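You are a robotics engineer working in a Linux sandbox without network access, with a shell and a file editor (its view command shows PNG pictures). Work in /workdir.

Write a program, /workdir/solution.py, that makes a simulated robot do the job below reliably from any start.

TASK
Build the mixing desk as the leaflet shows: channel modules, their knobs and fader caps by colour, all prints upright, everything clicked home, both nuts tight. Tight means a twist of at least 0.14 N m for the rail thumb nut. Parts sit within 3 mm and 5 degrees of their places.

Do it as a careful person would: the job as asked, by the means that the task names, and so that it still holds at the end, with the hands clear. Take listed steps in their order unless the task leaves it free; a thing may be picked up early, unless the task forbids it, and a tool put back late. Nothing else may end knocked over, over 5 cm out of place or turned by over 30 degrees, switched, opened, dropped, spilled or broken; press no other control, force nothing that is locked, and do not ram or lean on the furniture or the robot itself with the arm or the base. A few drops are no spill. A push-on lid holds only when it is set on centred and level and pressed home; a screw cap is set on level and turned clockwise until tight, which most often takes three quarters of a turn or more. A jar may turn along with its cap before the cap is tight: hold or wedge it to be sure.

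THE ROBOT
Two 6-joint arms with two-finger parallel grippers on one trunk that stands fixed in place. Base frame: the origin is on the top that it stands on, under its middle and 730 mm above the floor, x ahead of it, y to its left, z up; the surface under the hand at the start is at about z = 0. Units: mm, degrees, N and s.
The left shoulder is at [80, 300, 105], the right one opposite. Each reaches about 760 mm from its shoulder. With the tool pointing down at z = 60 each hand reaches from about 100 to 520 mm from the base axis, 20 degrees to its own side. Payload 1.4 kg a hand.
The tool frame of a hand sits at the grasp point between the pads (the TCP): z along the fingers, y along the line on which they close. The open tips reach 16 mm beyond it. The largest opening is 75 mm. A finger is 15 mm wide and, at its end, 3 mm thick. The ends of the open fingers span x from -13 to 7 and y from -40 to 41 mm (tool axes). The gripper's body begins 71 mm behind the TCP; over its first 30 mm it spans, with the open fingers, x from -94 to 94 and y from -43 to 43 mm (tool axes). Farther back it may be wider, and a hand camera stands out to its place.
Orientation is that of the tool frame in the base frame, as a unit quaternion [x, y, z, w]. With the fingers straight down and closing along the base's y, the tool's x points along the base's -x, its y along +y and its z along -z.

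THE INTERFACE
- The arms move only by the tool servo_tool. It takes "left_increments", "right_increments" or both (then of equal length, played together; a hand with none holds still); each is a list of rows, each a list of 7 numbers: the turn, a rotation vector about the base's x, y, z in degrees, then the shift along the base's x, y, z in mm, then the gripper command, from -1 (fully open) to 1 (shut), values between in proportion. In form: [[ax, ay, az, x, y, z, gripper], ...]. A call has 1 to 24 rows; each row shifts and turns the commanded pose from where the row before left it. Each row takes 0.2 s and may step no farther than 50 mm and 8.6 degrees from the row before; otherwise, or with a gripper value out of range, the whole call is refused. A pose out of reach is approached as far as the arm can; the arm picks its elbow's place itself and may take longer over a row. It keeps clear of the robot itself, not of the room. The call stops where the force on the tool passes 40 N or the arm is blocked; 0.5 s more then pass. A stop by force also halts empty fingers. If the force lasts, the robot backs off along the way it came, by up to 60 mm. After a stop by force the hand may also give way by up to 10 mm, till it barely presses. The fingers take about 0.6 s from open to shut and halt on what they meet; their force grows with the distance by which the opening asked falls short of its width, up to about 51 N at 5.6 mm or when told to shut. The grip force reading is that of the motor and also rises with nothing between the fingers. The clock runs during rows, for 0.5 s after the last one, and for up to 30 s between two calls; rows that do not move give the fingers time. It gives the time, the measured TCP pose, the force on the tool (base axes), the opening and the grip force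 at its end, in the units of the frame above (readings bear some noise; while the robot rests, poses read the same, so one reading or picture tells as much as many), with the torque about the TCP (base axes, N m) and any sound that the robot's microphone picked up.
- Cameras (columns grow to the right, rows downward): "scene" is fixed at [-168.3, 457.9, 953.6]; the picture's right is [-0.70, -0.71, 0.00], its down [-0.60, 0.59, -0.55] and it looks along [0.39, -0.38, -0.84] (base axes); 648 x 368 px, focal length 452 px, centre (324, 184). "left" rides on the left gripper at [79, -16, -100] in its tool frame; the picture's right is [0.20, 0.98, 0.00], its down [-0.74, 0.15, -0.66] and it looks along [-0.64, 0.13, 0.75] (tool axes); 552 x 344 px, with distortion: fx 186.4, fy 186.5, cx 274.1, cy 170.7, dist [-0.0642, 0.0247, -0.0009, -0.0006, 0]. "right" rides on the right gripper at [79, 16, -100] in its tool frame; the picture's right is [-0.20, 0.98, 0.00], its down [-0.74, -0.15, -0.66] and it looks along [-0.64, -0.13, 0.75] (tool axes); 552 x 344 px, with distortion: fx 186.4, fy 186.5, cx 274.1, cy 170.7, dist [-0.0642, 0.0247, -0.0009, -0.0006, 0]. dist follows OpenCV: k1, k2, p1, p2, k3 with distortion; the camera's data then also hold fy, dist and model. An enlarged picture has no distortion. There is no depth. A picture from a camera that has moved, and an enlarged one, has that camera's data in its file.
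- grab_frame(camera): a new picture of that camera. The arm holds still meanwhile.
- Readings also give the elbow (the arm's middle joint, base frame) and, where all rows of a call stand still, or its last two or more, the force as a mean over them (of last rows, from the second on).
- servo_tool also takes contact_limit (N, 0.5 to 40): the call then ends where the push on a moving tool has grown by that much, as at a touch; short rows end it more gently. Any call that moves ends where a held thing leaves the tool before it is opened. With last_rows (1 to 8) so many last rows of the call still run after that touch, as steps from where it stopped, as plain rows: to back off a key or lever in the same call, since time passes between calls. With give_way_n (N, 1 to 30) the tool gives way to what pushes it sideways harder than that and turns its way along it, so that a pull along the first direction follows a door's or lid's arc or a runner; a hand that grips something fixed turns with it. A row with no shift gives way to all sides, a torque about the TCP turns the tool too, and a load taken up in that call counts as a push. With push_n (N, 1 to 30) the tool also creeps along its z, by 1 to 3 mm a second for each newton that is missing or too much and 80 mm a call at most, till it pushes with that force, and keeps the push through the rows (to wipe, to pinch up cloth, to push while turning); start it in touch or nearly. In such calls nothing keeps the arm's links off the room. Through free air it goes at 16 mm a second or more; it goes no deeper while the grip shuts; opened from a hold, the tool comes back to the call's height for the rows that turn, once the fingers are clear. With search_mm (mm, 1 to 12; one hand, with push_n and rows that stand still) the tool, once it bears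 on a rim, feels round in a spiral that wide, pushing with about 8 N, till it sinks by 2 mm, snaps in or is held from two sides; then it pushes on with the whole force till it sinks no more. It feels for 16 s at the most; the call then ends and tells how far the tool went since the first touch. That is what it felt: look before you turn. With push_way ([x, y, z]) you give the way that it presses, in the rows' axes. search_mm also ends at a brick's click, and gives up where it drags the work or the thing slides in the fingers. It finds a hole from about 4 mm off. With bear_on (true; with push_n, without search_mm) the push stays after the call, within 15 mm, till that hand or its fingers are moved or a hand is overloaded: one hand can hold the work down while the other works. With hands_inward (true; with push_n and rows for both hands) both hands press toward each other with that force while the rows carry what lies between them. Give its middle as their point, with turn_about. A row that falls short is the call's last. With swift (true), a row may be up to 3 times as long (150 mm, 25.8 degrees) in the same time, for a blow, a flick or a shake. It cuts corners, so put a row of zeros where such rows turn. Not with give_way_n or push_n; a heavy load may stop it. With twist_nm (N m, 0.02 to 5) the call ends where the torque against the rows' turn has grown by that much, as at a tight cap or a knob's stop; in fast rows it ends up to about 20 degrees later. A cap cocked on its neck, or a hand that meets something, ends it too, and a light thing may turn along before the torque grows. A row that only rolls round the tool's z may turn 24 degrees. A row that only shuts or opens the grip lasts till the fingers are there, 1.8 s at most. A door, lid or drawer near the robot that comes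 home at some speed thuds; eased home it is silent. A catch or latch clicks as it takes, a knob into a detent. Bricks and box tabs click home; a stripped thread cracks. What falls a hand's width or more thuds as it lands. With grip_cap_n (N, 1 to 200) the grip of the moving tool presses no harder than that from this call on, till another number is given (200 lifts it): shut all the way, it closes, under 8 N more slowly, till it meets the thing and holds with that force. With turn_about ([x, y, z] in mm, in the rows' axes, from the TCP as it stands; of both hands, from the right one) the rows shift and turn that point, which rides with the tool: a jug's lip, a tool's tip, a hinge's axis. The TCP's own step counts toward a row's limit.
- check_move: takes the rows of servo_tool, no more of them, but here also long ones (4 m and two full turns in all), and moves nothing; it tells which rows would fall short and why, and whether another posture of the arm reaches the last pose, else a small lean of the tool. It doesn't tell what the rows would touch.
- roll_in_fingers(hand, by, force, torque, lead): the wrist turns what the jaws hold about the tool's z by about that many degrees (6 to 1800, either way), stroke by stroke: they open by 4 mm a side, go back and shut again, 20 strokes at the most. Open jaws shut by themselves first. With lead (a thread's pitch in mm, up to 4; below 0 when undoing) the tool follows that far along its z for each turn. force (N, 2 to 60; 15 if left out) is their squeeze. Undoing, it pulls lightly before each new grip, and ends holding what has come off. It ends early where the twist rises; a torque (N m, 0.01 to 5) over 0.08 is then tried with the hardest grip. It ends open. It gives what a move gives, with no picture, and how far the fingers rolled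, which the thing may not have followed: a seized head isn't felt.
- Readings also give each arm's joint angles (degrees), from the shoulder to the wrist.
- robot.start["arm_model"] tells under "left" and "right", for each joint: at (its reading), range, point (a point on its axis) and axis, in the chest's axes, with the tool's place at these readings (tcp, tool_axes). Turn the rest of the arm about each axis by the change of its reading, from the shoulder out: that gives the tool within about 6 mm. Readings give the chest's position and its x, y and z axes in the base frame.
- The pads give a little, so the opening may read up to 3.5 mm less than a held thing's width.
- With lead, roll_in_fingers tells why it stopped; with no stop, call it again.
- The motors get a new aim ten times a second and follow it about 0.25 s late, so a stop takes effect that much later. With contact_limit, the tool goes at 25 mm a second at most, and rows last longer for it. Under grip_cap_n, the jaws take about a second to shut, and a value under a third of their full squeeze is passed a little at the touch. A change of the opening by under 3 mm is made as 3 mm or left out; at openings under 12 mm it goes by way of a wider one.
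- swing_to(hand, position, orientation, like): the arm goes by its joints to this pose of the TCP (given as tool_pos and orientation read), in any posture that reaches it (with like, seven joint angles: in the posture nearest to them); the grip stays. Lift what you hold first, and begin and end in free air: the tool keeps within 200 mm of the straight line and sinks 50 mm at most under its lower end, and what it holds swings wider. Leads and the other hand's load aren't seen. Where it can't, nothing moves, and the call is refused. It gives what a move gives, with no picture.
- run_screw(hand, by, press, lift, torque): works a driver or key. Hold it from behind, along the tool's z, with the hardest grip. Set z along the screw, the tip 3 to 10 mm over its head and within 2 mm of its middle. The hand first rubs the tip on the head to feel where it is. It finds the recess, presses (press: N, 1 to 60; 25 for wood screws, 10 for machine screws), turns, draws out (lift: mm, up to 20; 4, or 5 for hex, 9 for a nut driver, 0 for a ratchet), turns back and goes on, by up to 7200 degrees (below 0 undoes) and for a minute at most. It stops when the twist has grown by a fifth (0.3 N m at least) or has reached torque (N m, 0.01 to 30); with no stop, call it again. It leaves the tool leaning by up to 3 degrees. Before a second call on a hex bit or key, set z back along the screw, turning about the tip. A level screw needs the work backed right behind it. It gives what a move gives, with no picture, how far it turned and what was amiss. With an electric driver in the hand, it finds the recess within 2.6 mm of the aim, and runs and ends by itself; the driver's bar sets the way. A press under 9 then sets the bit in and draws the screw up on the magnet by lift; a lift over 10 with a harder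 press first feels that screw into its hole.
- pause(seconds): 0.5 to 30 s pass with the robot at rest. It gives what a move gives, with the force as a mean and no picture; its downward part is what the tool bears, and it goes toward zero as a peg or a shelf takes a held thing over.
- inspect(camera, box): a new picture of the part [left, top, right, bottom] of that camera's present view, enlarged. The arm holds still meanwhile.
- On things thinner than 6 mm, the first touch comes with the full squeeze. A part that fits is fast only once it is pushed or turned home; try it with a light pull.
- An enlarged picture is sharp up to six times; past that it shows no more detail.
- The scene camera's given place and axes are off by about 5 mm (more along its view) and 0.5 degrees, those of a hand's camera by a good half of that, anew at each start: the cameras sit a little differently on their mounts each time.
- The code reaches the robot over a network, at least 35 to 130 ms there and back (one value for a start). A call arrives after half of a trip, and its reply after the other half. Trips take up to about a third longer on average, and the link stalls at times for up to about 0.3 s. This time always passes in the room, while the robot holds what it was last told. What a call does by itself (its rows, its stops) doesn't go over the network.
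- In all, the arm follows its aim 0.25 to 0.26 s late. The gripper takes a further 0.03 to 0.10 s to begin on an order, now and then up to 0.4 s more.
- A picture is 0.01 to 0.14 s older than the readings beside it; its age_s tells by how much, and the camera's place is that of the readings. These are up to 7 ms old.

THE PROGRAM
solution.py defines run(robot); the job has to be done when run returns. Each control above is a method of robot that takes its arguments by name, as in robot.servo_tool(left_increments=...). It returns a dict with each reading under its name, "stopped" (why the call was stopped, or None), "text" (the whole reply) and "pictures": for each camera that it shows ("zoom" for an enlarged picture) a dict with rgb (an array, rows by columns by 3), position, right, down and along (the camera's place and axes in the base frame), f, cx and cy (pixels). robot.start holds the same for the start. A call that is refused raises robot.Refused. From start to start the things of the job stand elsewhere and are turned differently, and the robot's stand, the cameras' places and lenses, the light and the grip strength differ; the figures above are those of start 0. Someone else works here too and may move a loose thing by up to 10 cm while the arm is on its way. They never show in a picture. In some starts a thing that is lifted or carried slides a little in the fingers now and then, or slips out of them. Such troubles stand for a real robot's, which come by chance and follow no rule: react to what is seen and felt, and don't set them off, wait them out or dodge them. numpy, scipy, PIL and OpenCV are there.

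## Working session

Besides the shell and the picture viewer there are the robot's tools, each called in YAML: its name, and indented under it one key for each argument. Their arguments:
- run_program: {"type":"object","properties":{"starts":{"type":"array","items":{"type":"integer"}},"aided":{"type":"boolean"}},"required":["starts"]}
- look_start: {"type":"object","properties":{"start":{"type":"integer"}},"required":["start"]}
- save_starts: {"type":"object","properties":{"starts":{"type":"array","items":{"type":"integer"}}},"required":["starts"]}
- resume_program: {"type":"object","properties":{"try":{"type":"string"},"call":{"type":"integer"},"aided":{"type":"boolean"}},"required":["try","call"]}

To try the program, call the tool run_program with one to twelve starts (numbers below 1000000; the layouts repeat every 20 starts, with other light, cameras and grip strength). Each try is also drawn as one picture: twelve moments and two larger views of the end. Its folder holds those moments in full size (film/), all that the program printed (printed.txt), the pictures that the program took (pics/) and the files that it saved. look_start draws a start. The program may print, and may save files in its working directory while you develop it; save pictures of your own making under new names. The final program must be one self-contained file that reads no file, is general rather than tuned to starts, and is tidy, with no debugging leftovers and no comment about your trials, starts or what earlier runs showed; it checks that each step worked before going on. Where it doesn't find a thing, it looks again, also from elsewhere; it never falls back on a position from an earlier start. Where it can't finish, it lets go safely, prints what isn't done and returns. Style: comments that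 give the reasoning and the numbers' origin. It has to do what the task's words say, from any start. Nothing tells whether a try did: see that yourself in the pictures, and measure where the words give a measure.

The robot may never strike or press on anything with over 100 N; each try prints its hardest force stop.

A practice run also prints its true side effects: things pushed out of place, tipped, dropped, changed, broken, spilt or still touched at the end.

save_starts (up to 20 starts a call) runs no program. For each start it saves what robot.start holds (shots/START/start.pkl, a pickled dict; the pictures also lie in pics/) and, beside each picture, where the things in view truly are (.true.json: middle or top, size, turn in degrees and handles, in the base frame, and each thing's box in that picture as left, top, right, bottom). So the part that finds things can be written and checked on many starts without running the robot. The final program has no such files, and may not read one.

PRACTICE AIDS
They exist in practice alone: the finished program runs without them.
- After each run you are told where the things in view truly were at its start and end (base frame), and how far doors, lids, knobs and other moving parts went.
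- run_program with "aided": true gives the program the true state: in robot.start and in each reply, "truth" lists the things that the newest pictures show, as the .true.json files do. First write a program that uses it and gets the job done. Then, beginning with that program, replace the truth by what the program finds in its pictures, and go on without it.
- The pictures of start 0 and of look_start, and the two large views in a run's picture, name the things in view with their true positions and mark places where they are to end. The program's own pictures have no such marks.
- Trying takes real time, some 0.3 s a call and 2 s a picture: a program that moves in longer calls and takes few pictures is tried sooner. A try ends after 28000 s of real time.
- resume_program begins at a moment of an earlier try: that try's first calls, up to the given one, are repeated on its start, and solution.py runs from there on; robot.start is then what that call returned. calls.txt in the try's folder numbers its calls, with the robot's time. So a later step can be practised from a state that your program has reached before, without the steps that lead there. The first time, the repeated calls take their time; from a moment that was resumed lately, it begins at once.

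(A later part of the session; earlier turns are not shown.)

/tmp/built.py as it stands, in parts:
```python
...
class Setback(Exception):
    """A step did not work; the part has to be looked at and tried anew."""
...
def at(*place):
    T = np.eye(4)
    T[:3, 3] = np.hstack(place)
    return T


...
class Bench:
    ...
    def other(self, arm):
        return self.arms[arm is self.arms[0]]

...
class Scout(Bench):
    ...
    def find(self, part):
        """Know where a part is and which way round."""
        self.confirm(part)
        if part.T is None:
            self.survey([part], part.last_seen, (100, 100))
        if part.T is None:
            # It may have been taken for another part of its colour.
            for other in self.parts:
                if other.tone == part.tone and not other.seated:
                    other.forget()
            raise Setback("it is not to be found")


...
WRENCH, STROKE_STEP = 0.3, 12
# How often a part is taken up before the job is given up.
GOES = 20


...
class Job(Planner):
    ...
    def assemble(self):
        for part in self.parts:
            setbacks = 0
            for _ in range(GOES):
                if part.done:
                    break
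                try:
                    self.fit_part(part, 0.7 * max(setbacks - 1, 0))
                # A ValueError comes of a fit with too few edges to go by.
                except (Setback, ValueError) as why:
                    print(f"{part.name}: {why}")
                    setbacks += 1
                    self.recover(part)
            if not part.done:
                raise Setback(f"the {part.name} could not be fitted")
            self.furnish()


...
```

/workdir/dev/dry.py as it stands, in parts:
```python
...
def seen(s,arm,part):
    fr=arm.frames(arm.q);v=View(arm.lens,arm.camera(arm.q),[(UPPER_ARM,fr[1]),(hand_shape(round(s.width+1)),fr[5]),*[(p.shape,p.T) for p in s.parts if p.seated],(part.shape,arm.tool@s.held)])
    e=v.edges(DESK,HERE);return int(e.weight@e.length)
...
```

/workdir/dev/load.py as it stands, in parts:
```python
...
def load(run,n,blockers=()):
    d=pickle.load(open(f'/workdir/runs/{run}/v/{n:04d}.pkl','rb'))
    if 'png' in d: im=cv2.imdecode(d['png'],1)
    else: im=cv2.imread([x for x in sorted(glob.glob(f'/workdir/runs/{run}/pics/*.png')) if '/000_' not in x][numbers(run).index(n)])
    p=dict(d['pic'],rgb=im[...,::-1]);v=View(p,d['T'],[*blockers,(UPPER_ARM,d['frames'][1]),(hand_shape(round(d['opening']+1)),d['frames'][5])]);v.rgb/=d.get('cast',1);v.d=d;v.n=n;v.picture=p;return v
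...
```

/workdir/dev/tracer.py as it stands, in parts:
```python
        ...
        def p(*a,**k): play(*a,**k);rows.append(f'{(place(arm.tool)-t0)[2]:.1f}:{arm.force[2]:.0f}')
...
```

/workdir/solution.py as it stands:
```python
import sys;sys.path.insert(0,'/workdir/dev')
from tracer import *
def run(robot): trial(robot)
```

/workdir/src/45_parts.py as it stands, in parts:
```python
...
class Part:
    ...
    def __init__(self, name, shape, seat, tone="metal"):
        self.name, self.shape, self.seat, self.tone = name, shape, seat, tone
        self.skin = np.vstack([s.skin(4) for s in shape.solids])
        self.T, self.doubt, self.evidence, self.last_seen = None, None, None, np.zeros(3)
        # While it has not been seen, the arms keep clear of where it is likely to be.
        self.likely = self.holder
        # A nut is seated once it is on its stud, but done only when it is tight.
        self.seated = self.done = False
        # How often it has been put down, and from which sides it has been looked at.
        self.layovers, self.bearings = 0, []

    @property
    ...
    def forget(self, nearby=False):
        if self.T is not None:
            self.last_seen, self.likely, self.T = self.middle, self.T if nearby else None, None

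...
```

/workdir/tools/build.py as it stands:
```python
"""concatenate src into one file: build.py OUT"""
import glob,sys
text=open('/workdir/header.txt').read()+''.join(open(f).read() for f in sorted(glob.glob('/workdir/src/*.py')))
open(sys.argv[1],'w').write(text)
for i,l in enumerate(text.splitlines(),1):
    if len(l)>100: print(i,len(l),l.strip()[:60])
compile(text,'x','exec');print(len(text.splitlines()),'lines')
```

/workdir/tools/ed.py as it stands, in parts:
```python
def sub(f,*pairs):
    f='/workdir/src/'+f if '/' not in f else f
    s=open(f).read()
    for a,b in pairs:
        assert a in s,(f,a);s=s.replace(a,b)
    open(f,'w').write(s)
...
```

```bash
cd /workdir && PYTHONPATH=tools python - <<'E'
from ed import *
sub('45_parts.py',('''        # How often it has been put down, and from which sides it has been looked at.
        self.layovers, self.bearings = 0, []
''','''        # How often it has been put down or sought in vain, and from where it has been seen.
        self.layovers, self.lost, self.bearings = 0, 0, []
'''))
sub('55_blobs.py',('''                    other.forget()
            raise Setback("it is not to be found")''','''                    other.forget()
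            part.lost += 1
            raise Setback("it is not to be found")'''))
sub('70_job.py',('''# How often a part is taken up before the job is given up.
GOES = 20
''','''# How often a part is taken up, or the whole table searched for it, before giving up.
GOES, HUNTS = 20, 4
'''),('''                if part.done:
                    break
                try:''','''                if part.done or part.lost == HUNTS:
                    break
                try:'''))
E
python tools/build.py /tmp/built.py; cp solution.py dev/whole.py; cd dev; timeout 500 python dry.py 0 | tail; cd ..; cat src/30_vision.py
```

```text
2529 lines
023_start0 25s
  yellow knob: R9.1/30 PUT 16 L0.0/0 S0 
  green knob: R7.9/47 S40 
  battery: R13.3/27 PUT 33 L2.8/38 S20 v294
  meter: R0.2/10 S10 v202
  aerial: R6.3/40 S40 v12


# --------------------------------------------------------------------------
# Fitting shapes to pictures by their edges
# --------------------------------------------------------------------------

# Edge strength is the step in brightness per pixel over the brightness itself.
# Grain gives about 0.01, a clean edge 0.05 to 0.4.
CLEAR_EDGE = 0.05
# Blur and lighting make a part look larger or smaller by this much (mm) all round.
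SIZE_DOUBT = 0.1

Edges = namedtuple("Edges", "pixel across gain points hue light loose weight length rough")
Fit = namedtuple("Fit", "T score length information covariance")
CHANCE = np.random.default_rng(0).standard_normal((500, 6))

# Range of hue (degrees) and least saturation of each paint. The table's wood
# has a hue of about 35 and a saturation of up to 0.5.
TONES = {"red": (-20, 13, 0.45), "orange": (13, 32, 0.62), "yellow": (39, 66, 0.53),
         "green": (95, 170, 0.3), "blue": (200, 245, 0.36)}


def tones(rgb):
    """For each paint, which pixels of a picture have it."""
    hue, saturation, value = cv2.split(cv2.cvtColor(rgb, cv2.COLOR_RGB2HSV))
    return {name: ((hue - low) % 360 < high - low) & (saturation > least) & (value > 35)
            for name, (low, high, least) in TONES.items()}


class View:
    """A picture, the camera's pose and the (shape, pose) pairs that may hide things in it."""

    def __init__(self, picture, T, blockers=()):
        self.T, self.blockers = T, list(blockers)
        self.focal = np.array([picture["f"], picture.get("fy", picture["f"])])
        # The given centre counts from the picture's corner, arrays from a pixel's middle.
        self.centre = np.array([picture["cx"], picture["cy"]]) - 0.5
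        self.dist = picture.get("dist", np.zeros(5))
        self.rgb = cv2.GaussianBlur(picture["rgb"].astype(np.float32), (0, 0), 0.6)
        self.size = np.array(self.rgb.shape[1::-1])

    @property
    def eye(self):
        return place(self.T)

    def behind(self, blockers):
        """The same view with more things that may hide others."""
        view = copy.copy(self)
        view.blockers = [*self.blockers, *blockers]
        return view

    def tones(self):
        return tones(self.rgb)

    def taken(self):
        """A mask of the known parts, with a margin."""
        solids = [(s, T) for shape, T in self.blockers if shape.marks for s in shape.solids]
        return cv2.dilate(self.covered((s, T) for s, T in solids if s.hue.any()), disc(4))

    def project(self, points):
        """Pixels of points; those behind the camera land far outside the picture."""
        local = (points - self.eye) @ self.T[:3, :3]
        depth = np.maximum(local[..., 2], 1e-3)
        x, y = (np.clip(local[..., k] / depth, -3, 3) for k in (0, 1))
        k1, k2, p1, p2, k3 = self.dist
        r = x * x + y * y
        bulge = 1 + r * (k1 + r * (k2 + r * k3))
        bent = [x * bulge + 2 * p1 * x * y + p2 * (r + 2 * x * x),
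                y * bulge + 2 * p2 * x * y + p1 * (r + 2 * y * y)]
        return np.stack(bent, -1) * self.focal + self.centre

    def rays(self, pixels):
        K = np.array([[self.focal[0], 0, self.centre[0]], [0, self.focal[1], self.centre[1]],
                      [0, 0, 1]])
        flat = cv2.undistortPoints(np.reshape(pixels, (-1, 1, 2)).astype(float), K, self.dist)
        return unit(np.c_[flat[:, 0], np.ones(len(flat))] @ self.T[:3, :3].T)

    def inside(self, pixels, border=3):
        return ((pixels > border) & (pixels < self.size - 1 - border)).all(-1)

    def colours(self, pixels):
        """The colours at a two-dimensional array of pixels."""
        return cv2.remap(self.rgb, pixels.astype(np.float32), None, cv2.INTER_CUBIC,
                         borderMode=cv2.BORDER_REPLICATE)

    def shows(self, points):
        return self.inside(self.project(points)) & ~self.hidden(points)

    def paint(self, points):
        """The colours at those of the points that are in view."""
        column, row = np.rint(self.project(points[self.shows(points)])).astype(int).T
        return self.rgb[row, column]

    def hidden(self, points, others=()):
        hidden = np.zeros(len(points), bool)
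        for shape, T in (*self.blockers, *others):
            back = inv(T)
            hidden |= shape.hides(apply(back, points), apply(back, self.eye), -0.15)
        return hidden

    def shows_well(self, points):
        """Which points are near, seen steeply enough and clear of the border and the hand."""
        around = points + 15 * np.array([X, Y, -X, -Y])[:, None]
        shown = self.inside(self.project(around), 10).all(0) & ~self.hidden(points)
        shown &= self.hidden(around.reshape(-1, 3) + 40 * Z).reshape(4, -1).sum(0) == 0
        return shown & (norm(self.eye - points) < 400) & (angle_between(self.eye - points, Z) < 52)

    def covered(self, solids):
        """A mask of the pixels that (solid, pose) pairs take up."""
        mask = np.zeros(self.size[::-1], np.uint8)
        for solid, T in solids:
            points = apply(T, solid.hull)
            points = points[angle_between(points - self.eye, self.T[:3, 2]) < 80]
            if len(points):
                cv2.fillConvexPoly(mask, cv2.convexHull(self.project(points).astype(np.int32)), 1)
        return mask

    def edges(self, shape, T, others=()):
        """The points of a shape's outline, creases and marks that this picture shows."""
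        eye = apply(inv(T), self.eye)
        way = unit(eye - shape.points)
        front1, front2 = dot(way, shape.n1), dot(way, shape.n2)
        rim = (front1 > 0) != (front2 > 0)
        flat = (np.minimum(front1, front2) > 0.12) & shape.sharp
        i = np.flatnonzero((rim | flat) & (shape.seen > 0))
        side = unit(np.cross(shape.along[i], way[i]))
        side *= np.sign(dot(side, shape.out[i]) + 1e-9)[:, None]
        local = shape.points[i] + shape.soft[i, None] * np.where(rim[i, None], side, shape.out[i])
        keep = self.inside(self.project(apply(T, local)))
        keep[keep] = ~shape.hides(local[keep], eye, -0.15, shape.owner[i[keep]])
        keep[keep] = ~self.hidden(apply(T, local[keep]), others)
        i, points, side = i[keep], apply(T, local[keep]), side[keep] @ T[:3, :3].T
        pixel = self.project(points)
        rates = np.stack([self.project(points + 0.1 * e) - pixel for e in np.eye(3)], -1) * 10
        tangent = unit(dot(rates, (shape.along[i] @ T[:3, :3].T)[:, None]))
        across = tangent[:, ::-1] * [1, -1]
        gain = (rates * across[..., None]).sum(1)
        sign = np.sign(dot(gain, side))[:, None]
        crease, mark = ~rim[i] & (shape.owner[i] >= 0), shape.owner[i] < 0
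        hue = shape.hue[i] * ~crease[:, None]
        # Any step counts where nothing is known about the two sides, and a little otherwise.
        known = (norm(hue) > 0) | (shape.light[i] != 0)
        loose = np.where(known, np.where(mark, 0, 0.25), 1)
        weight = shape.seen[i] * np.where(crease, 0.3, 1)
        if shape.mirrors:
            rise = np.maximum(shape.n1[i] @ T[2, :3], shape.n2[i] @ T[2, :3])
            weight = np.where(mark, weight, np.interp(rise, (0.3, 0.7), (0.2, 1)))
        return Edges(pixel, across * sign, gain * sign, points, hue, shape.light[i], loose, weight,
                     shape.length[i], shape.rough[i] * norm(gain))

    def responses(self, edges, offsets):
        """How much the picture looks like each edge at the offsets (px) across it."""
        step = offsets[1] - offsets[0]
        pixels = edges.pixel[:, None] + edges.across[:, None] * offsets[:, None]
        beside = edges.across[:, None, ::-1] * [1, -1]
        profile = sum(self.colours(pixels + k * beside) for k in (-1.2, 0, 1.2)) / 3
        change = gaussian_filter1d(profile, 0.7 / step, axis=1, order=1, mode="nearest") / step
        level = gaussian_filter1d(profile.mean(-1), 3 / step, axis=1, mode="nearest") + 20
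        light = change.mean(-1)
        # Shade scales a colour; what is left of the change is one of hue.
        tint = change - profile * (light / (profile.mean(-1) + 1))[..., None]
        wanted = -1.5 * dot(tint, edges.hue[:, None]) - light * edges.light[:, None]
        anything = np.sqrt(light ** 2 + 2 * dot(tint, tint))
        return (np.maximum(wanted, 0) + edges.loose[:, None] * anything) / level


def clarity(response):
    return response ** 2 / (response ** 2 + (CLEAR_EDGE / 2) ** 2)


def nearest_edges(view, edges, reach):
    """Offset (px) and clarity of the best edge within reach of each expected one."""
    offsets = np.arange(-reach - 2, reach + 2.01, 0.5)
    R = view.responses(edges, offsets)
    before, here, after = R[:, :-2], R[:, 1:-1], R[:, 2:]
    peak = (here >= before) & (here > after) & (abs(offsets[1:-1]) <= reach)
    worth = peak * np.sqrt(here) * np.exp(-0.5 * (offsets[1:-1] / reach) ** 2)
    rows, k = np.arange(len(R)), worth.argmax(1)
    a, b, c = before[rows, k], here[rows, k], after[rows, k]
    fine = np.clip(0.25 * (c - a) / (2 * b - a - c + 1e-9), -0.5, 0.5)
    return offsets[k + 1] + fine, clarity(b) * peak[rows, k]


def weakest_side(view, shape, T):
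    """The least share of edges met among those that face one way. Furniture offers
    long straight edges, but seldom ones that close all round."""
    edges = view.edges(shape, T)
    met = nearest_edges(view, edges, 2 + round(np.median(edges.rough)))[1]
    facing = np.maximum(edges.across @ circle(1, 0, sides=12)[:, :2].T, 0) ** 6
    length = edges.weight * edges.length
    return (((length * met) @ facing + 2) / (length @ facing + 2)).min()


def slopes(edges, pivot):
    """Pixels by which each edge moves across itself for a unit of each part of a step."""
    return np.c_[np.radians(np.cross(edges.points - pivot, edges.gain)), edges.gain]


def leeway(turn, shift):
    """Standard deviations of a step, as a matrix that scales six unit variables."""
    return np.diag(np.r_[np.broadcast_to(turn, 3), np.broadcast_to(shift, 3)].astype(float))


def search(view, edges, pivot, spread):
    """The step within the spread that lays most edges on the picture's, and their share.

    Edges are taken to move only across themselves, so one strip of pixels for
    each serves all guesses. The guesses close in on the best in five rounds.
    """
    edges = Edges(*(column[::1 + len(edges.pixel) // 300] for column in edges))
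    J = slopes(edges, pivot) @ spread
    sway = np.median(norm(J))
    reach = int(np.clip(3 * sway + 3, 5, 60))
    R = clarity(view.responses(edges, np.arange(-reach, reach + 1.0)))
    best, rows = np.zeros(6), np.arange(len(R))
    for width in (1.2, 0.7, 0.4, 0.2, 0.1):
        slack = max(0.35 * width * sway, 0.6)
        blurred = gaussian_filter1d(maximum_filter1d(R, 1 + 2 * int(slack / 2), axis=1), slack, 1)
        guesses = np.vstack([best, best + width * CHANCE])
        k = np.clip(np.rint(guesses @ J.T).astype(int) + reach, 0, 2 * reach)
        worth = blurred[rows, k] @ edges.weight * np.exp(-0.008 * dot(guesses, guesses))
        best = guesses[worth.argmax()]
    return best, worth.max() / edges.weight.sum()


def merit(found):
    """Edges met speak for a fit, edges missed against it."""
    return (found.score - 0.35) * found.length


def fit(items, view, spread, pivot=None, rough=True):
    """Move the (shape, pose) pairs as one until their edges lie on the picture's.

    The spread (see leeway) says how far from the given pose the truth may be.
    Returns the first pair's new pose, the share of edges met, their length and,
    for a step about the pivot, the picture's information and the covariance left.
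    """
    shape, T = items[0]
    pivot = apply(T, shape.centre) if pivot is None else pivot
    z, result = np.zeros(6), None
    for reach in (None, None, 3, 2, 1.5) if rough else (3, 2, 1.5):
        step = spread @ z
        moved = [(s, nudge(step, pivot) @ P) for s, P in items]
        each = [view.edges(*item, moved[:k] + moved[k + 1:]) for k, item in enumerate(moved)]
        edges = Edges(*(np.concatenate(column) for column in zip(*each)))
        if len(edges.pixel) < 12:
            return Fit(T, 0.0, 0.0, np.zeros((6, 6)), spread @ spread.T)
        if reach is None:
            narrow = 0.4 if z.any() else 1.0
            z = z + narrow * search(view, edges, pivot + step[3:], narrow * spread)[0]
            continue
        scale = np.maximum(1, edges.rough)
        offset, clear = nearest_edges(view, edges, reach * round(np.median(scale)))
        # A seventh unknown lets the whole be a little larger or smaller than its model.
        G = slopes(edges, pivot + step[3:])
        swell = SIZE_DOUBT * dot(edges.gain, edges.points - pivot - step[3:]) / shape.radius
        J, left = np.c_[G @ spread, swell], offset
        # Neighbouring points share their errors: a picture counts as some 60 at most.
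        trust = edges.weight * clear * 60 / (60 + len(G)) / (0.5 * scale) ** 2
        for width in (reach, reach / 2, reach / 3):
            w = trust / (1 + (left / (width * scale)) ** 2)
            doubt = inv((J.T * w) @ J + np.eye(7))
            change = doubt @ (J.T @ (w * offset) - np.r_[z, 0])
            left = offset - J @ change
        z = z + change[:6]
        length = edges.weight * edges.length
        met = length @ (clear * np.exp(-0.5 * (left / scale) ** 2))
        result = Fit(nudge(spread @ z, pivot) @ T, met / length.sum(), length.sum(),
                     (G.T * w) @ G, spread @ doubt[:6, :6] @ spread.T)
    return result
```

```bash
cd /workdir && rm -rf bak_031 && cp -r src bak_031 && python tools/build.py solution.py && python -c "
import importlib.util,pickle,time
s=importlib.util.spec_from_file_location('s','solution.py');m=importlib.util.module_from_spec(s);s.loader.exec_module(m)
class R: Refused=KeyError;start=pickle.load(open('shots/0/start.pkl','rb'))
j=m.Job(R);print([p.lost for p in j.parts][:3])" && df -h /workdir | tail -1
```

```text
2529 lines
[0, 0, 0]
/dev/vda        252G   17G   65G  20% /
```

run_program:
  starts: [143,144,146,148,149,151,153,158,140,142,156,157]

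```text
start 143: the program ran to its end; ended at 1435 s after 1079 calls; force stops 0; side effects: none; picture: runs/031_start143/film.png
truly, at the start (base frame, mm): module clamp rail middle [139.0, -91.0, 10.0], turned -69.0 degrees; red channel module middle [429.0, 246.0, 34.0], turned -90.0 degrees; red channel knob middle [273.0, -313.0, 19.0], turned -90.0 degrees; red fader cap middle [271.0, 114.0, 18.0], turned -17.0 degrees; green channel module middle [406.0, 335.0, 26.0], turned 90.0 degrees; yellow channel module middle [429.0, 124.0, 34.0], turned -90.0 degrees; green channel knob middle [233.0, -263.0, 19.0], turned -116.0 degrees; green fader cap middle [316.0, 174.0, 18.0], turned 153.0 degrees; yellow fader cap middle [293.0, 307.0, 18.0], turned -95.0 degrees; blue channel module middle [429.0, 185.0, 34.0], turned -90.0 degrees; blue fader cap middle [233.0, 289.0, 18.0], turned -107.0 degrees; rail thumb nut middle [403.0, -275.0, 18.0], turned -90.0 degrees; rail thumb nut middle [403.0, -335.0, 18.0], turned -90.0 degrees; level meter module middle [483.0, -283.0, 29.0], turned -90.0 degrees; plug-in battery pack middle [468.0, -354.0, 30.0], turned -156.0 degrees; stub aerial middle [403.0, -395.0, 59.0], turned -90.0 degrees
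truly, at the end (base frame, mm): module clamp rail middle [416.0, -40.0, 66.0], turned -90.0 degrees; red channel module middle [354.0, 37.0, 59.0], turned -90.0 degrees; red channel knob middle [377.0, 37.0, 78.0], turned -162.0 degrees; red fader cap middle [315.0, 37.0, 77.0], turned -90.0 degrees; green channel module middle [354.0, -67.0, 59.0], turned -90.0 degrees; yellow channel module middle [355.0, -15.0, 59.0], turned -90.0 degrees; green channel knob middle [377.0, -67.0, 78.0], turned -75.0 degrees; green fader cap middle [315.0, -67.0, 77.0], turned -90.0 degrees; yellow fader cap middle [316.0, -15.0, 77.0], turned -89.0 degrees; blue channel module middle [355.0, -119.0, 59.0], turned -90.0 degrees; blue channel knob middle [378.0, -119.0, 78.0], turned 16.0 degrees; blue fader cap middle [316.0, -119.0, 77.0], turned 90.0 degrees; yellow channel knob middle [378.0, -15.0, 78.0], turned 131.0 degrees; rail thumb nut middle [416.0, -93.0, 83.0], turned 64.0 degrees; rail thumb nut middle [416.0, 11.0, 83.0], turned -128.0 degrees; level meter module middle [450.0, -180.0, 54.0], turned -90.0 degrees
aerial: it does not go in
The desk is built.

start 144: the program ran to its end; ended at 1387 s after 966 calls; force stops 0; side effects: none; picture: runs/031_start144/film.png
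truly, at the start (base frame, mm): module clamp rail middle [171.0, 12.0, 9.0], turned 77.0 degrees; red channel module middle [429.0, 346.0, 34.0], turned -90.0 degrees; red channel knob middle [248.0, -195.0, 19.0], turned 155.0 degrees; red fader cap middle [193.0, 178.0, 8.0], turned -108.0 degrees; green channel module middle [429.0, 407.0, 34.0], turned -90.0 degrees; yellow channel module middle [429.0, 224.0, 34.0], turned -90.0 degrees; green fader cap middle [219.0, 239.0, 18.0], turned 40.0 degrees; yellow fader cap middle [221.0, 407.0, 18.0], turned 133.0 degrees; blue channel module middle [429.0, 285.0, 34.0], turned -90.0 degrees; blue channel knob middle [197.0, -248.0, 9.0], turned -170.0 degrees; blue fader cap middle [219.0, 365.0, 18.0], turned -142.0 degrees; yellow channel knob middle [207.0, -339.0, 9.0], turned 155.0 degrees; rail thumb nut middle [403.0, -175.0, 18.0], turned -90.0 degrees; rail thumb nut middle [438.0, -238.0, 18.0], turned -120.0 degrees; level meter module middle [483.0, -183.0, 29.0], turned -90.0 degrees; plug-in battery pack middle [538.0, -264.0, 29.0], turned 98.0 degrees
truly, at the end (base frame, mm): module clamp rail middle [417.0, 60.0, 66.0], turned -90.0 degrees; red channel module middle [354.0, 137.0, 59.0], turned -90.0 degrees; red channel knob middle [377.0, 137.0, 78.0], turned 53.0 degrees; red fader cap middle [315.0, 137.0, 77.0], turned -90.0 degrees; green channel module middle [354.0, 33.0, 59.0], turned -90.0 degrees; yellow channel module middle [355.0, 85.0, 59.0], turned -90.0 degrees; green channel knob middle [377.0, 33.0, 78.0], turned 71.0 degrees; green fader cap middle [315.0, 33.0, 77.0], turned -90.0 degrees; yellow fader cap middle [316.0, 85.0, 77.0], turned 90.0 degrees; blue channel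 module middle [355.0, -19.0, 59.0], turned -90.0 degrees; blue channel knob middle [378.0, -19.0, 78.0], turned 118.0 degrees; blue fader cap middle [316.0, -19.0, 77.0], turned -90.0 degrees; yellow channel knob middle [378.0, 85.0, 78.0], turned -167.0 degrees; rail thumb nut middle [416.0, 111.0, 83.0], turned 87.0 degrees; rail thumb nut middle [416.0, 7.0, 83.0], turned 13.0 degrees; level meter module middle [451.0, -80.0, 54.0], turned -90.0 degrees
The desk is built.

start 146: the program ran to its end; ended at 1411 s after 989 calls; force stops 0; side effects: none; picture: runs/031_start146/film.png
truly, at the start (base frame, mm): module clamp rail middle [162.0, -61.0, 16.0], turned -43.0 degrees; red channel module middle [429.0, 246.0, 34.0], turned -90.0 degrees; red channel knob middle [231.0, -308.0, 19.0], turned -78.0 degrees; red fader cap middle [189.0, 156.0, 8.0], turned 7.0 degrees; green channel module middle [429.0, 307.0, 34.0], turned -90.0 degrees; yellow channel module middle [429.0, 124.0, 34.0], turned -90.0 degrees; green fader cap middle [319.0, 187.0, 18.0], turned 85.0 degrees; yellow fader cap middle [319.0, 322.0, 18.0], turned 51.0 degrees; blue channel module middle [429.0, 185.0, 34.0], turned -90.0 degrees; blue channel knob middle [273.0, -360.0, 19.0], turned -90.0 degrees; blue fader cap middle [256.0, 249.0, 18.0], turned -27.0 degrees; yellow channel knob middle [223.0, -395.0, 19.0], turned 41.0 degrees; rail thumb nut middle [429.0, -272.0, 18.0], turned -176.0 degrees; rail thumb nut middle [426.0, -361.0, 18.0], turned 29.0 degrees; level meter module middle [496.0, -275.0, 29.0], turned -55.0 degrees; plug-in battery pack middle [557.0, -390.0, 29.0], turned -65.0 degrees
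truly, at the end (base frame, mm): module clamp rail middle [416.0, -40.0, 66.0], turned -90.0 degrees; red channel module middle [353.0, 37.0, 59.0], turned -90.0 degrees; red channel knob middle [376.0, 37.0, 78.0], turned -146.0 degrees; red fader cap middle [314.0, 37.0, 77.0], turned -90.0 degrees; green channel module middle [353.0, -67.0, 59.0], turned -90.0 degrees; yellow channel module middle [354.0, -15.0, 59.0], turned -90.0 degrees; yellow fader cap middle [316.0, -15.0, 77.0], turned 91.0 degrees; blue channel module middle [354.0, -119.0, 59.0], turned -90.0 degrees; blue channel knob middle [377.0, -119.0, 78.0], turned 129.0 degrees; blue fader cap middle [315.0, -119.0, 77.0], turned 90.0 degrees; rail thumb nut middle [416.0, 11.0, 83.0], turned 57.0 degrees; rail thumb nut middle [416.0, -93.0, 83.0], turned -49.0 degrees; level meter module middle [450.0, -180.0, 54.0], turned -90.0 degrees; plug-in battery pack middle [464.0, -44.0, 57.0], turned -90.0 degrees; stub aerial middle [464.0, 43.0, 81.0], turned 15.0 degrees; headphone level knob middle [383.0, -183.0, 58.0], turned -13.0 degrees
blue module: it is no longer where it was
yellow fader cap: stopped in row 3 (left hand): the held thing left the tool; the commanded pose is now the measured one
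The desk is built.

start 148: the program ran to its end; ended at 1381 s after 932 calls; force stops 0; side effects: none; picture: runs/031_start148/film.png
truly, at the start (base frame, mm): module clamp rail middle [179.0, -20.0, 10.0], turned 89.0 degrees; red channel module middle [429.0, 246.0, 34.0], turned -90.0 degrees; red channel knob middle [299.0, -307.0, 19.0], turned 109.0 degrees; red fader cap middle [211.0, 148.0, 18.0], turned -174.0 degrees; green channel module middle [421.0, 331.0, 27.0], turned 67.0 degrees; yellow channel module middle [429.0, 124.0, 34.0], turned -90.0 degrees; green channel knob middle [227.0, -210.0, 19.0], turned 117.0 degrees; green fader cap middle [220.0, 202.0, 18.0], turned -130.0 degrees; yellow fader cap middle [257.0, 320.0, 18.0], turned 175.0 degrees; blue channel module middle [429.0, 185.0, 34.0], turned -90.0 degrees; blue channel knob middle [224.0, -327.0, 19.0], turned 48.0 degrees; blue fader cap middle [293.0, 246.0, 18.0], turned -100.0 degrees; rail thumb nut middle [403.0, -275.0, 18.0], turned -90.0 degrees; rail thumb nut middle [432.0, -326.0, 18.0], turned -94.0 degrees; level meter module middle [483.0, -283.0, 29.0], turned -90.0 degrees; plug-in battery pack middle [477.0, -356.0, 30.0], turned -91.0 degrees
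truly, at the end (base frame, mm): module clamp rail middle [416.0, -40.0, 66.0], turned 90.0 degrees; red channel module middle [354.0, 37.0, 59.0], turned -90.0 degrees; red channel knob middle [377.0, 37.0, 78.0], turned -127.0 degrees; red fader cap middle [315.0, 37.0, 77.0], turned -90.0 degrees; green channel module middle [355.0, -67.0, 59.0], turned -90.0 degrees; yellow channel module middle [355.0, -15.0, 59.0], turned -90.0 degrees; green channel knob middle [378.0, -67.0, 78.0], turned 95.0 degrees; green fader cap middle [316.0, -67.0, 77.0], turned -90.0 degrees; yellow fader cap middle [316.0, -15.0, 77.0], turned 90.0 degrees; blue channel module middle [354.0, -119.0, 59.0], turned -90.0 degrees; blue channel knob middle [378.0, -119.0, 78.0], turned -70.0 degrees; blue fader cap middle [316.0, -119.0, 77.0], turned 89.0 degrees; yellow channel knob middle [378.0, -15.0, 78.0], turned -67.0 degrees; rail thumb nut middle [416.0, 11.0, 83.0], turned 81.0 degrees; rail thumb nut middle [416.0, -93.0, 83.0], turned 88.0 degrees; level meter module middle [450.0, -180.0, 54.0], turned -90.0 degrees
yellow knob: it is not between the fingers as it should be
The desk is built.

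start 149: the program ran to its end; ended at 1651 s after 1083 calls; force stops 0; side effects: none; picture: runs/031_start149/film.png
truly, at the start (base frame, mm): module clamp rail middle [193.0, 60.0, 10.0], turned -87.0 degrees; red channel module middle [429.0, 446.0, 34.0], turned -90.0 degrees; red channel knob middle [193.0, -121.0, 9.0], turned 94.0 degrees; red fader cap middle [322.0, 308.0, 18.0], turned 113.0 degrees; green channel module middle [407.0, 544.0, 25.0], turned 90.0 degrees; yellow channel module middle [429.0, 324.0, 34.0], turned -90.0 degrees; green channel knob middle [260.0, -51.0, 19.0], turned -67.0 degrees; green fader cap middle [308.0, 394.0, 18.0], turned -21.0 degrees; blue channel module middle [429.0, 385.0, 34.0], turned -90.0 degrees; blue channel knob middle [228.0, -149.0, 19.0], turned 101.0 degrees; yellow channel knob middle [239.0, -198.0, 19.0], turned -88.0 degrees; rail thumb nut middle [403.0, -75.0, 18.0], turned -90.0 degrees; rail thumb nut middle [380.0, -115.0, 18.0], turned -83.0 degrees; level meter module middle [483.0, -83.0, 29.0], turned -90.0 degrees; plug-in battery pack middle [558.0, -136.0, 29.0], turned 130.0 degrees; stub aerial middle [403.0, -195.0, 59.0], turned -90.0 degrees
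truly, at the end (base frame, mm): module clamp rail middle [415.0, 160.0, 66.0], turned 90.0 degrees; red channel module middle [353.0, 237.0, 59.0], turned -90.0 degrees; red channel knob middle [377.0, 237.0, 78.0], turned 99.0 degrees; red fader cap middle [314.0, 237.0, 77.0], turned 90.0 degrees; green channel module middle [354.0, 133.0, 59.0], turned -90.0 degrees; yellow channel module middle [354.0, 185.0, 59.0], turned -90.0 degrees; green channel knob middle [377.0, 133.0, 78.0], turned 125.0 degrees; green fader cap middle [315.0, 133.0, 77.0], turned -90.0 degrees; yellow fader cap middle [315.0, 185.0, 77.0], turned -91.0 degrees; blue channel module middle [354.0, 81.0, 59.0], turned -90.0 degrees; blue channel knob middle [377.0, 81.0, 78.0], turned -57.0 degrees; blue fader cap middle [315.0, 81.0, 77.0], turned 91.0 degrees; yellow channel knob middle [377.0, 185.0, 78.0], turned -127.0 degrees; rail thumb nut middle [416.0, 211.0, 83.0], turned 136.0 degrees; rail thumb nut middle [416.0, 107.0, 83.0], turned 84.0 degrees; level meter module middle [451.0, 20.0, 54.0], turned -90.0 degrees
battery: it is not to be found
The desk is built.

start 151: the program ran to its end; ended at 1360 s after 948 calls; force stops 0; side effects: none; picture: runs/031_start151/film.png
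truly, at the start (base frame, mm): module clamp rail middle [101.0, 62.0, 10.0], turned 91.0 degrees; red channel module middle [379.0, 346.0, 34.0], turned -90.0 degrees; red channel knob middle [223.0, -213.0, 19.0], turned -90.0 degrees; red fader cap middle [214.0, 218.0, 18.0], turned 177.0 degrees; green channel module middle [379.0, 407.0, 34.0], turned -90.0 degrees; yellow channel module middle [379.0, 224.0, 34.0], turned -90.0 degrees; green fader cap middle [199.0, 271.0, 18.0], turned 21.0 degrees; yellow fader cap middle [257.0, 384.0, 18.0], turned 39.0 degrees; blue channel module middle [379.0, 285.0, 34.0], turned -90.0 degrees; blue channel knob middle [207.0, -258.0, 19.0], turned 10.0 degrees; blue fader cap middle [197.0, 355.0, 18.0], turned -100.0 degrees; yellow channel knob middle [222.0, -352.0, 9.0], turned 5.0 degrees; rail thumb nut middle [377.0, -163.0, 18.0], turned -122.0 degrees; rail thumb nut middle [353.0, -235.0, 18.0], turned -90.0 degrees; level meter module middle [433.0, -183.0, 29.0], turned -90.0 degrees; plug-in battery pack middle [498.0, -264.0, 29.0], turned 96.0 degrees
truly, at the end (base frame, mm): module clamp rail middle [366.0, 60.0, 66.0], turned 90.0 degrees; red channel module middle [304.0, 137.0, 59.0], turned -90.0 degrees; red channel knob middle [327.0, 137.0, 78.0], turned -160.0 degrees; red fader cap middle [265.0, 137.0, 77.0], turned 90.0 degrees; green channel module middle [304.0, 33.0, 59.0], turned -90.0 degrees; yellow channel module middle [304.0, 85.0, 59.0], turned -90.0 degrees; green channel knob middle [327.0, 33.0, 78.0], turned -96.0 degrees; green fader cap middle [265.0, 33.0, 77.0], turned -90.0 degrees; yellow fader cap middle [265.0, 85.0, 77.0], turned -90.0 degrees; blue channel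 module middle [304.0, -19.0, 59.0], turned -90.0 degrees; blue channel knob middle [327.0, -19.0, 78.0], turned 39.0 degrees; blue fader cap middle [265.0, -19.0, 77.0], turned 90.0 degrees; yellow channel knob middle [327.0, 85.0, 78.0], turned 1.0 degrees; rail thumb nut middle [366.0, 7.0, 83.0], turned -51.0 degrees; rail thumb nut middle [366.0, 111.0, 83.0], turned 109.0 degrees; level meter module middle [401.0, -80.0, 54.0], turned -90.0 degrees
yellow knob: it is no longer where it was
The desk is built.

start 153: the program ran to its end; ended at 1354 s after 1005 calls; force stops 0; side effects: none; picture: runs/031_start153/film.png
truly, at the start (base frame, mm): module clamp rail middle [183.0, 52.0, 17.0], turned 59.0 degrees; red channel module middle [429.0, 346.0, 34.0], turned -90.0 degrees; red channel knob middle [262.0, -219.0, 19.0], turned -86.0 degrees; red fader cap middle [281.0, 229.0, 18.0], turned -146.0 degrees; green channel module middle [429.0, 407.0, 34.0], turned -90.0 degrees; yellow channel module middle [429.0, 224.0, 34.0], turned -90.0 degrees; green fader cap middle [239.0, 263.0, 18.0], turned 121.0 degrees; yellow fader cap middle [190.0, 370.0, 8.0], turned 163.0 degrees; blue channel module middle [429.0, 285.0, 34.0], turned -90.0 degrees; blue channel knob middle [236.0, -257.0, 19.0], turned 134.0 degrees; blue fader cap middle [240.0, 316.0, 18.0], turned -39.0 degrees; yellow channel knob middle [245.0, -295.0, 19.0], turned 100.0 degrees; rail thumb nut middle [423.0, -161.0, 18.0], turned -57.0 degrees; rail thumb nut middle [446.0, -246.0, 18.0], turned 179.0 degrees; level meter module middle [533.0, -196.0, 27.0], turned -179.0 degrees; plug-in battery pack middle [542.0, -351.0, 16.0], turned -176.0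 degrees
truly, at the end (base frame, mm): module clamp rail middle [415.0, 60.0, 66.0], turned 90.0 degrees; red channel module middle [354.0, 137.0, 59.0], turned -90.0 degrees; red channel knob middle [377.0, 137.0, 78.0], turned -12.0 degrees; red fader cap middle [315.0, 137.0, 77.0], turned 90.0 degrees; green channel module middle [354.0, 33.0, 59.0], turned -90.0 degrees; yellow channel module middle [354.0, 85.0, 59.0], turned -90.0 degrees; green channel knob middle [377.0, 33.0, 78.0], turned 52.0 degrees; green fader cap middle [315.0, 33.0, 77.0], turned 90.0 degrees; yellow fader cap middle [315.0, 85.0, 77.0], turned 89.0 degrees; blue channel module middle [354.0, -19.0, 59.0], turned -90.0 degrees; blue channel knob middle [377.0, -19.0, 78.0], turned 166.0 degrees; blue fader cap middle [315.0, -19.0, 77.0], turned -90.0 degrees; yellow channel knob middle [377.0, 85.0, 78.0], turned 107.0 degrees; rail thumb nut middle [416.0, 111.0, 83.0], turned 130.0 degrees; rail thumb nut middle [416.0, 7.0, 83.0], turned 29.0 degrees; level meter module middle [450.0, -80.0, 54.0], turned -90.0 degrees
right nut: it is no longer where it was
battery: stopped in row 5 (right hand): the held thing left the tool; the commanded pose is now the measured one
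The desk is built.

start 158: the program ran to its end; ended at 1330 s after 920 calls; force stops 0; side effects: none; picture: runs/031_start158/film.png
truly, at the start (base frame, mm): module clamp rail middle [177.0, 30.0, 17.0], turned 58.0 degrees; red channel module middle [429.0, 246.0, 34.0], turned -90.0 degrees; red channel knob middle [273.0, -313.0, 19.0], turned -90.0 degrees; red fader cap middle [200.0, 145.0, 14.0], turned -135.0 degrees; green channel module middle [429.0, 307.0, 34.0], turned -90.0 degrees; yellow channel module middle [429.0, 124.0, 34.0], turned -90.0 degrees; green channel knob middle [225.0, -236.0, 19.0], turned -67.0 degrees; green fader cap middle [241.0, 198.0, 18.0], turned 178.0 degrees; yellow fader cap middle [227.0, 311.0, 18.0], turned 50.0 degrees; blue channel module middle [429.0, 185.0, 34.0], turned -90.0 degrees; blue channel knob middle [238.0, -353.0, 19.0], turned -72.0 degrees; blue fader cap middle [258.0, 242.0, 18.0], turned -54.0 degrees; yellow channel knob middle [273.0, -407.0, 19.0], turned -90.0 degrees; rail thumb nut middle [431.0, -278.0, 18.0], turned 159.0 degrees; rail thumb nut middle [439.0, -387.0, 18.0], turned 110.0 degrees; level meter module middle [483.0, -283.0, 29.0], turned -90.0 degrees
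truly, at the end (base frame, mm): module clamp rail middle [415.0, -40.0, 66.0], turned -90.0 degrees; red channel module middle [354.0, 37.0, 59.0], turned -90.0 degrees; red channel knob middle [378.0, 37.0, 78.0], turned -160.0 degrees; green channel module middle [354.0, -67.0, 59.0], turned -90.0 degrees; yellow channel module middle [355.0, -15.0, 59.0], turned -90.0 degrees; green channel knob middle [377.0, -67.0, 78.0], turned 177.0 degrees; green fader cap middle [315.0, -67.0, 77.0], turned -90.0 degrees; yellow fader cap middle [316.0, -15.0, 77.0], turned 90.0 degrees; blue channel module middle [354.0, -119.0, 59.0], turned -90.0 degrees; blue channel knob middle [377.0, -119.0, 78.0], turned -25.0 degrees; blue fader cap middle [315.0, -119.0, 77.0], turned -90.0 degrees; yellow channel knob middle [378.0, -15.0, 78.0], turned -174.0 degrees; rail thumb nut middle [416.0, 11.0, 83.0], turned 39.0 degrees; rail thumb nut middle [416.0, -93.0, 83.0], turned 159.0 degrees; level meter module middle [450.0, -180.0, 54.0], turned -90.0 degrees; plug-in battery pack middle [464.0, -45.0, 56.0], turned -90.0 degrees
rail: stopped in row 6 (right hand): the held thing left the tool; the commanded pose is now the measured one
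The desk is built.

start 140: the program ran to its end; ended at 2478 s after 1762 calls; force stops 0; side effects: none; picture: runs/031_start140/film.png
truly, at the start (base frame, mm): module clamp rail middle [138.0, -37.0, 10.0], turned -60.0 degrees; red channel module middle [429.0, 346.0, 34.0], turned -90.0 degrees; red fader cap middle [242.0, 269.0, 18.0], turned -93.0 degrees; green channel module middle [429.0, 407.0, 34.0], turned -90.0 degrees; yellow channel module middle [429.0, 224.0, 34.0], turned -90.0 degrees; green fader cap middle [275.0, 325.0, 18.0], turned 24.0 degrees; yellow fader cap middle [293.0, 407.0, 18.0], turned -95.0 degrees; blue channel module middle [429.0, 285.0, 34.0], turned -90.0 degrees; blue fader cap middle [317.0, 365.0, 18.0], turned 115.0 degrees; yellow channel knob middle [244.0, -344.0, 9.0], turned -7.0 degrees; rail thumb nut middle [408.0, -210.0, 18.0], turned 174.0 degrees; rail thumb nut middle [433.0, -258.0, 18.0], turned -13.0 degrees; level meter module middle [483.0, -183.0, 29.0], turned -90.0 degrees; plug-in battery pack middle [464.0, -342.0, 24.0], turned 83.0 degrees; stub aerial middle [403.0, -295.0, 59.0], turned -90.0 degrees; headphone level knob middle [338.0, -185.0, 19.0], turned -90.0 degrees
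truly, at the end (base frame, mm): module clamp rail middle [416.0, 60.0, 66.0], turned -90.0 degrees; red channel module middle [353.0, 137.0, 59.0], turned -90.0 degrees; red channel knob middle [377.0, 137.0, 78.0], turned -44.0 degrees; red fader cap middle [315.0, 137.0, 77.0], turned -91.0 degrees; green channel module middle [353.0, 33.0, 59.0], turned -90.0 degrees; yellow channel module middle [354.0, 85.0, 59.0], turned -90.0 degrees; green channel knob middle [377.0, 33.0, 78.0], turned 53.0 degrees; green fader cap middle [315.0, 33.0, 77.0], turned 90.0 degrees; yellow fader cap middle [315.0, 85.0, 77.0], turned -89.0 degrees; blue channel module middle [354.0, -19.0, 59.0], turned -90.0 degrees; blue channel knob middle [377.0, -19.0, 78.0], turned 125.0 degrees; blue fader cap middle [315.0, -19.0, 77.0], turned 90.0 degrees; yellow channel knob middle [377.0, 85.0, 78.0], turned -28.0 degrees; rail thumb nut middle [416.0, 111.0, 83.0], turned -40.0 degrees; rail thumb nut middle [416.0, 7.0, 83.0], turned -33.0 degrees; level meter module middle [450.0, -80.0, 54.0], turned -90.0 degrees
green module: stopped in row 4 (left hand): the held thing left the tool; the commanded pose is now the measured one
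yellow knob: it is no longer where it was
battery: stopped in row 6 (left hand): the held thing left the tool; the commanded pose is now the measured one
battery: it is not to be seen between the fingers
battery: it does not go in
battery: stopped in row 16 (left hand): the held thing left the tool; the commanded pose is now the measured one
battery: it does not go in
The desk is built.

start 142: the program ran to its end; ended at 1791 s after 1117 calls; force stops 0; side effects: none; picture: runs/031_start142/film.png
truly, at the start (base frame, mm): module clamp rail middle [139.0, -117.0, 10.0], turned 104.0 degrees; red channel module middle [429.0, 246.0, 34.0], turned -90.0 degrees; red channel knob middle [195.0, -301.0, 9.0], turned 89.0 degrees; red fader cap middle [231.0, 37.0, 18.0], turned 164.0 degrees; green channel module middle [429.0, 307.0, 34.0], turned -90.0 degrees; yellow channel module middle [429.0, 124.0, 34.0], turned -90.0 degrees; green channel knob middle [233.0, -232.0, 19.0], turned 2.0 degrees; green fader cap middle [187.0, 160.0, 8.0], turned -177.0 degrees; blue channel module middle [429.0, 185.0, 34.0], turned -90.0 degrees; blue channel knob middle [273.0, -360.0, 19.0], turned -90.0 degrees; blue fader cap middle [248.0, 208.0, 18.0], turned 47.0 degrees; yellow channel knob middle [222.0, -402.0, 19.0], turned 175.0 degrees; rail thumb nut middle [403.0, -275.0, 18.0], turned -90.0 degrees; rail thumb nut middle [430.0, -328.0, 18.0], turned 130.0 degrees; level meter module middle [483.0, -283.0, 29.0], turned -90.0 degrees; plug-in battery pack middle [380.0, -340.0, 29.0], turned 89.0 degrees
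truly, at the end (base frame, mm): module clamp rail middle [416.0, -40.0, 66.0], turned 90.0 degrees; red channel module middle [355.0, 37.0, 59.0], turned -90.0 degrees; red channel knob middle [378.0, 37.0, 78.0], turned -31.0 degrees; red fader cap middle [316.0, 37.0, 77.0], turned -90.0 degrees; green channel module middle [354.0, -67.0, 59.0], turned -90.0 degrees; yellow channel module middle [355.0, -15.0, 59.0], turned -90.0 degrees; green channel knob middle [377.0, -67.0, 78.0], turned 8.0 degrees; green fader cap middle [315.0, -67.0, 77.0], turned 91.0 degrees; yellow fader cap middle [316.0, -15.0, 77.0], turned 90.0 degrees; blue channel module middle [355.0, -119.0, 59.0], turned -90.0 degrees; blue channel knob middle [378.0, -119.0, 78.0], turned 24.0 degrees; blue fader cap middle [316.0, -119.0, 77.0], turned -90.0 degrees; yellow channel knob middle [378.0, -15.0, 78.0], turned 113.0 degrees; rail thumb nut middle [416.0, 11.0, 83.0], turned 46.0 degrees; rail thumb nut middle [416.0, -93.0, 83.0], turned 57.0 degrees; level meter module middle [451.0, -180.0, 54.0], turned -90.0 degrees
blue module: it is no longer where it was
The desk is built.

start 156: the program ran to its end; ended at 1516 s after 1053 calls; force stops 0; side effects: none; picture: runs/031_start156/film.png
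truly, at the start (base frame, mm): module clamp rail middle [180.0, -123.0, 17.0], turned -131.0 degrees; red channel module middle [429.0, 246.0, 34.0], turned -90.0 degrees; red channel knob middle [195.0, -328.0, 9.0], turned -86.0 degrees; green channel module middle [429.0, 307.0, 34.0], turned -90.0 degrees; yellow channel module middle [429.0, 124.0, 34.0], turned -90.0 degrees; green channel knob middle [199.0, -266.0, 9.0], turned 20.0 degrees; blue channel module middle [429.0, 185.0, 34.0], turned -90.0 degrees; blue channel knob middle [273.0, -360.0, 19.0], turned -90.0 degrees; yellow channel knob middle [230.0, -416.0, 19.0], turned 82.0 degrees; rail thumb nut middle [370.0, -254.0, 18.0], turned 0.0 degrees; rail thumb nut middle [411.0, -359.0, 18.0], turned -135.0 degrees; level meter module middle [448.0, -282.0, 25.0], turned -135.0 degrees; plug-in battery pack middle [563.0, -466.0, 17.0], turned 43.0 degrees; stub aerial middle [403.0, -395.0, 59.0], turned -90.0 degrees; headphone level knob middle [329.0, -259.0, 19.0], turned -142.0 degrees; large master knob middle [338.0, -365.0, 20.0], turned -90.0 degrees
truly, at the end (base frame, mm): module clamp rail middle [417.0, -40.0, 66.0], turned -90.0 degrees; red channel module middle [354.0, 37.0, 59.0], turned -90.0 degrees; red channel knob middle [377.0, 37.0, 78.0], turned 58.0 degrees; red fader cap middle [315.0, 37.0, 77.0], turned -90.0 degrees; green channel module middle [354.0, -67.0, 59.0], turned -90.0 degrees; yellow channel module middle [355.0, -15.0, 59.0], turned -90.0 degrees; green channel knob middle [377.0, -67.0, 78.0], turned -46.0 degrees; green fader cap middle [315.0, -67.0, 77.0], turned 89.0 degrees; yellow fader cap middle [316.0, -15.0, 77.0], turned -90.0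 degrees; blue channel module middle [355.0, -119.0, 59.0], turned -90.0 degrees; blue channel knob middle [378.0, -119.0, 78.0], turned 142.0 degrees; blue fader cap middle [316.0, -119.0, 77.0], turned 90.0 degrees; yellow channel knob middle [378.0, -15.0, 78.0], turned 19.0 degrees; rail thumb nut middle [416.0, 11.0, 83.0], turned 69.0 degrees; rail thumb nut middle [416.0, -93.0, 83.0], turned 97.0 degrees; level meter module middle [451.0, -180.0, 54.0], turned -90.0 degrees
aerial: it does not go in
The desk is built.

start 157: the program ran to its end; ended at 1695 s after 1157 calls; force stops 0; side effects: none; picture: runs/031_start157/film.png
truly, at the start (base frame, mm): module clamp rail middle [132.0, 22.0, 16.0], turned 73.0 degrees; red channel module middle [379.0, 396.0, 34.0], turned -90.0 degrees; red channel knob middle [179.0, -184.0, 19.0], turned 78.0 degrees; green channel module middle [379.0, 457.0, 34.0], turned -90.0 degrees; yellow channel module middle [379.0, 274.0, 34.0], turned -90.0 degrees; green channel knob middle [210.0, -136.0, 19.0], turned 8.0 degrees; green fader cap middle [217.0, 329.0, 18.0], turned 131.0 degrees; yellow fader cap middle [182.0, 439.0, 18.0], turned 1.0 degrees; blue channel module middle [379.0, 335.0, 34.0], turned -90.0 degrees; blue channel knob middle [223.0, -210.0, 19.0], turned -90.0 degrees; blue fader cap middle [133.0, 394.0, 8.0], turned 153.0 degrees; yellow channel knob middle [245.0, -294.0, 9.0], turned -76.0 degrees; rail thumb nut middle [374.0, -144.0, 18.0], turned -105.0 degrees; rail thumb nut middle [343.0, -203.0, 18.0], turned 41.0 degrees; level meter module middle [433.0, -133.0, 29.0], turned -90.0 degrees; plug-in battery pack middle [515.0, -272.0, 29.0], turned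 31.0 degrees
truly, at the end (base frame, mm): module clamp rail middle [367.0, 110.0, 66.0], turned 90.0 degrees; red channel module middle [304.0, 187.0, 59.0], turned -90.0 degrees; red channel knob middle [327.0, 187.0, 78.0], turned 25.0 degrees; red fader cap middle [265.0, 187.0, 77.0], turned 90.0 degrees; green channel module middle [304.0, 83.0, 59.0], turned -90.0 degrees; yellow channel module middle [304.0, 135.0, 59.0], turned -90.0 degrees; green channel knob middle [327.0, 83.0, 78.0], turned -64.0 degrees; green fader cap middle [265.0, 83.0, 77.0], turned 90.0 degrees; yellow fader cap middle [265.0, 135.0, 77.0], turned -90.0 degrees; blue channel module middle [304.0, 31.0, 59.0], turned -90.0 degrees; blue channel knob middle [327.0, 31.0, 78.0], turned -38.0 degrees; blue fader cap middle [265.0, 31.0, 77.0], turned 90.0 degrees; yellow channel knob middle [327.0, 135.0, 78.0], turned 165.0 degrees; rail thumb nut middle [366.0, 161.0, 83.0], turned 112.0 degrees; rail thumb nut middle [366.0, 57.0, 83.0], turned 21.0 degrees; level meter module middle [400.0, -30.0, 54.0], turned -90.0 degrees
yellow knob: stopped in row 6 (right hand): the held thing left the tool; the commanded pose is now the measured one
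red fader cap: it is not between the fingers as it should be
The desk is built.
```

```bash
cd /workdir && ls runs/031_start143 runs/031_start143/film; python -c "
import cv2,glob
for f in sorted(glob.glob('runs/031_start143/film/*'))+['runs/031_start143/film.png']: 
    im=cv2.imread(f); print(f, None if im is None else im.shape)"; cat runs/031_start140/printed.txt | tail -20
```

```text
runs/031_start143:
calls.txt
film
film.png
pics
printed.txt
solution.py

runs/031_start143/film:
00_0s.png
01_54s.png
02_95s.png
03_158s.png
04_245s.png
05_337s.png
06_523s.png
07_686s.png
08_846s.png
09_1040s.png
10_1220s.png
11_1435s.png
runs/031_start143/film/00_0s.png (400, 640, 3)
runs/031_start143/film/01_54s.png (400, 640, 3)
runs/031_start143/film/02_95s.png (400, 640, 3)
runs/031_start143/film/03_158s.png (400, 640, 3)
runs/031_start143/film/04_245s.png (400, 640, 3)
runs/031_start143/film/05_337s.png (400, 640, 3)
runs/031_start143/film/06_523s.png (400, 640, 3)
runs/031_start143/film/07_686s.png (400, 640, 3)
runs/031_start143/film/08_846s.png (400, 640, 3)
runs/031_start143/film/09_1040s.png (400, 640, 3)
runs/031_start143/film/10_1220s.png (400, 640, 3)
runs/031_start143/film/11_1435s.png (400, 640, 3)
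runs/031_start143/film.png (1000, 1280, 3)
green module: stopped in row 4 (left hand): the held thing left the tool; the commanded pose is now the measured one
yellow knob: it is no longer where it was
battery: stopped in row 6 (left hand): the held thing left the tool; the commanded pose is now the measured one
battery: it is not to be seen between the fingers
battery: it does not go in
battery: stopped in row 16 (left hand): the held thing left the tool; the commanded pose is now the measured one
battery: it does not go in
The desk is built.
```

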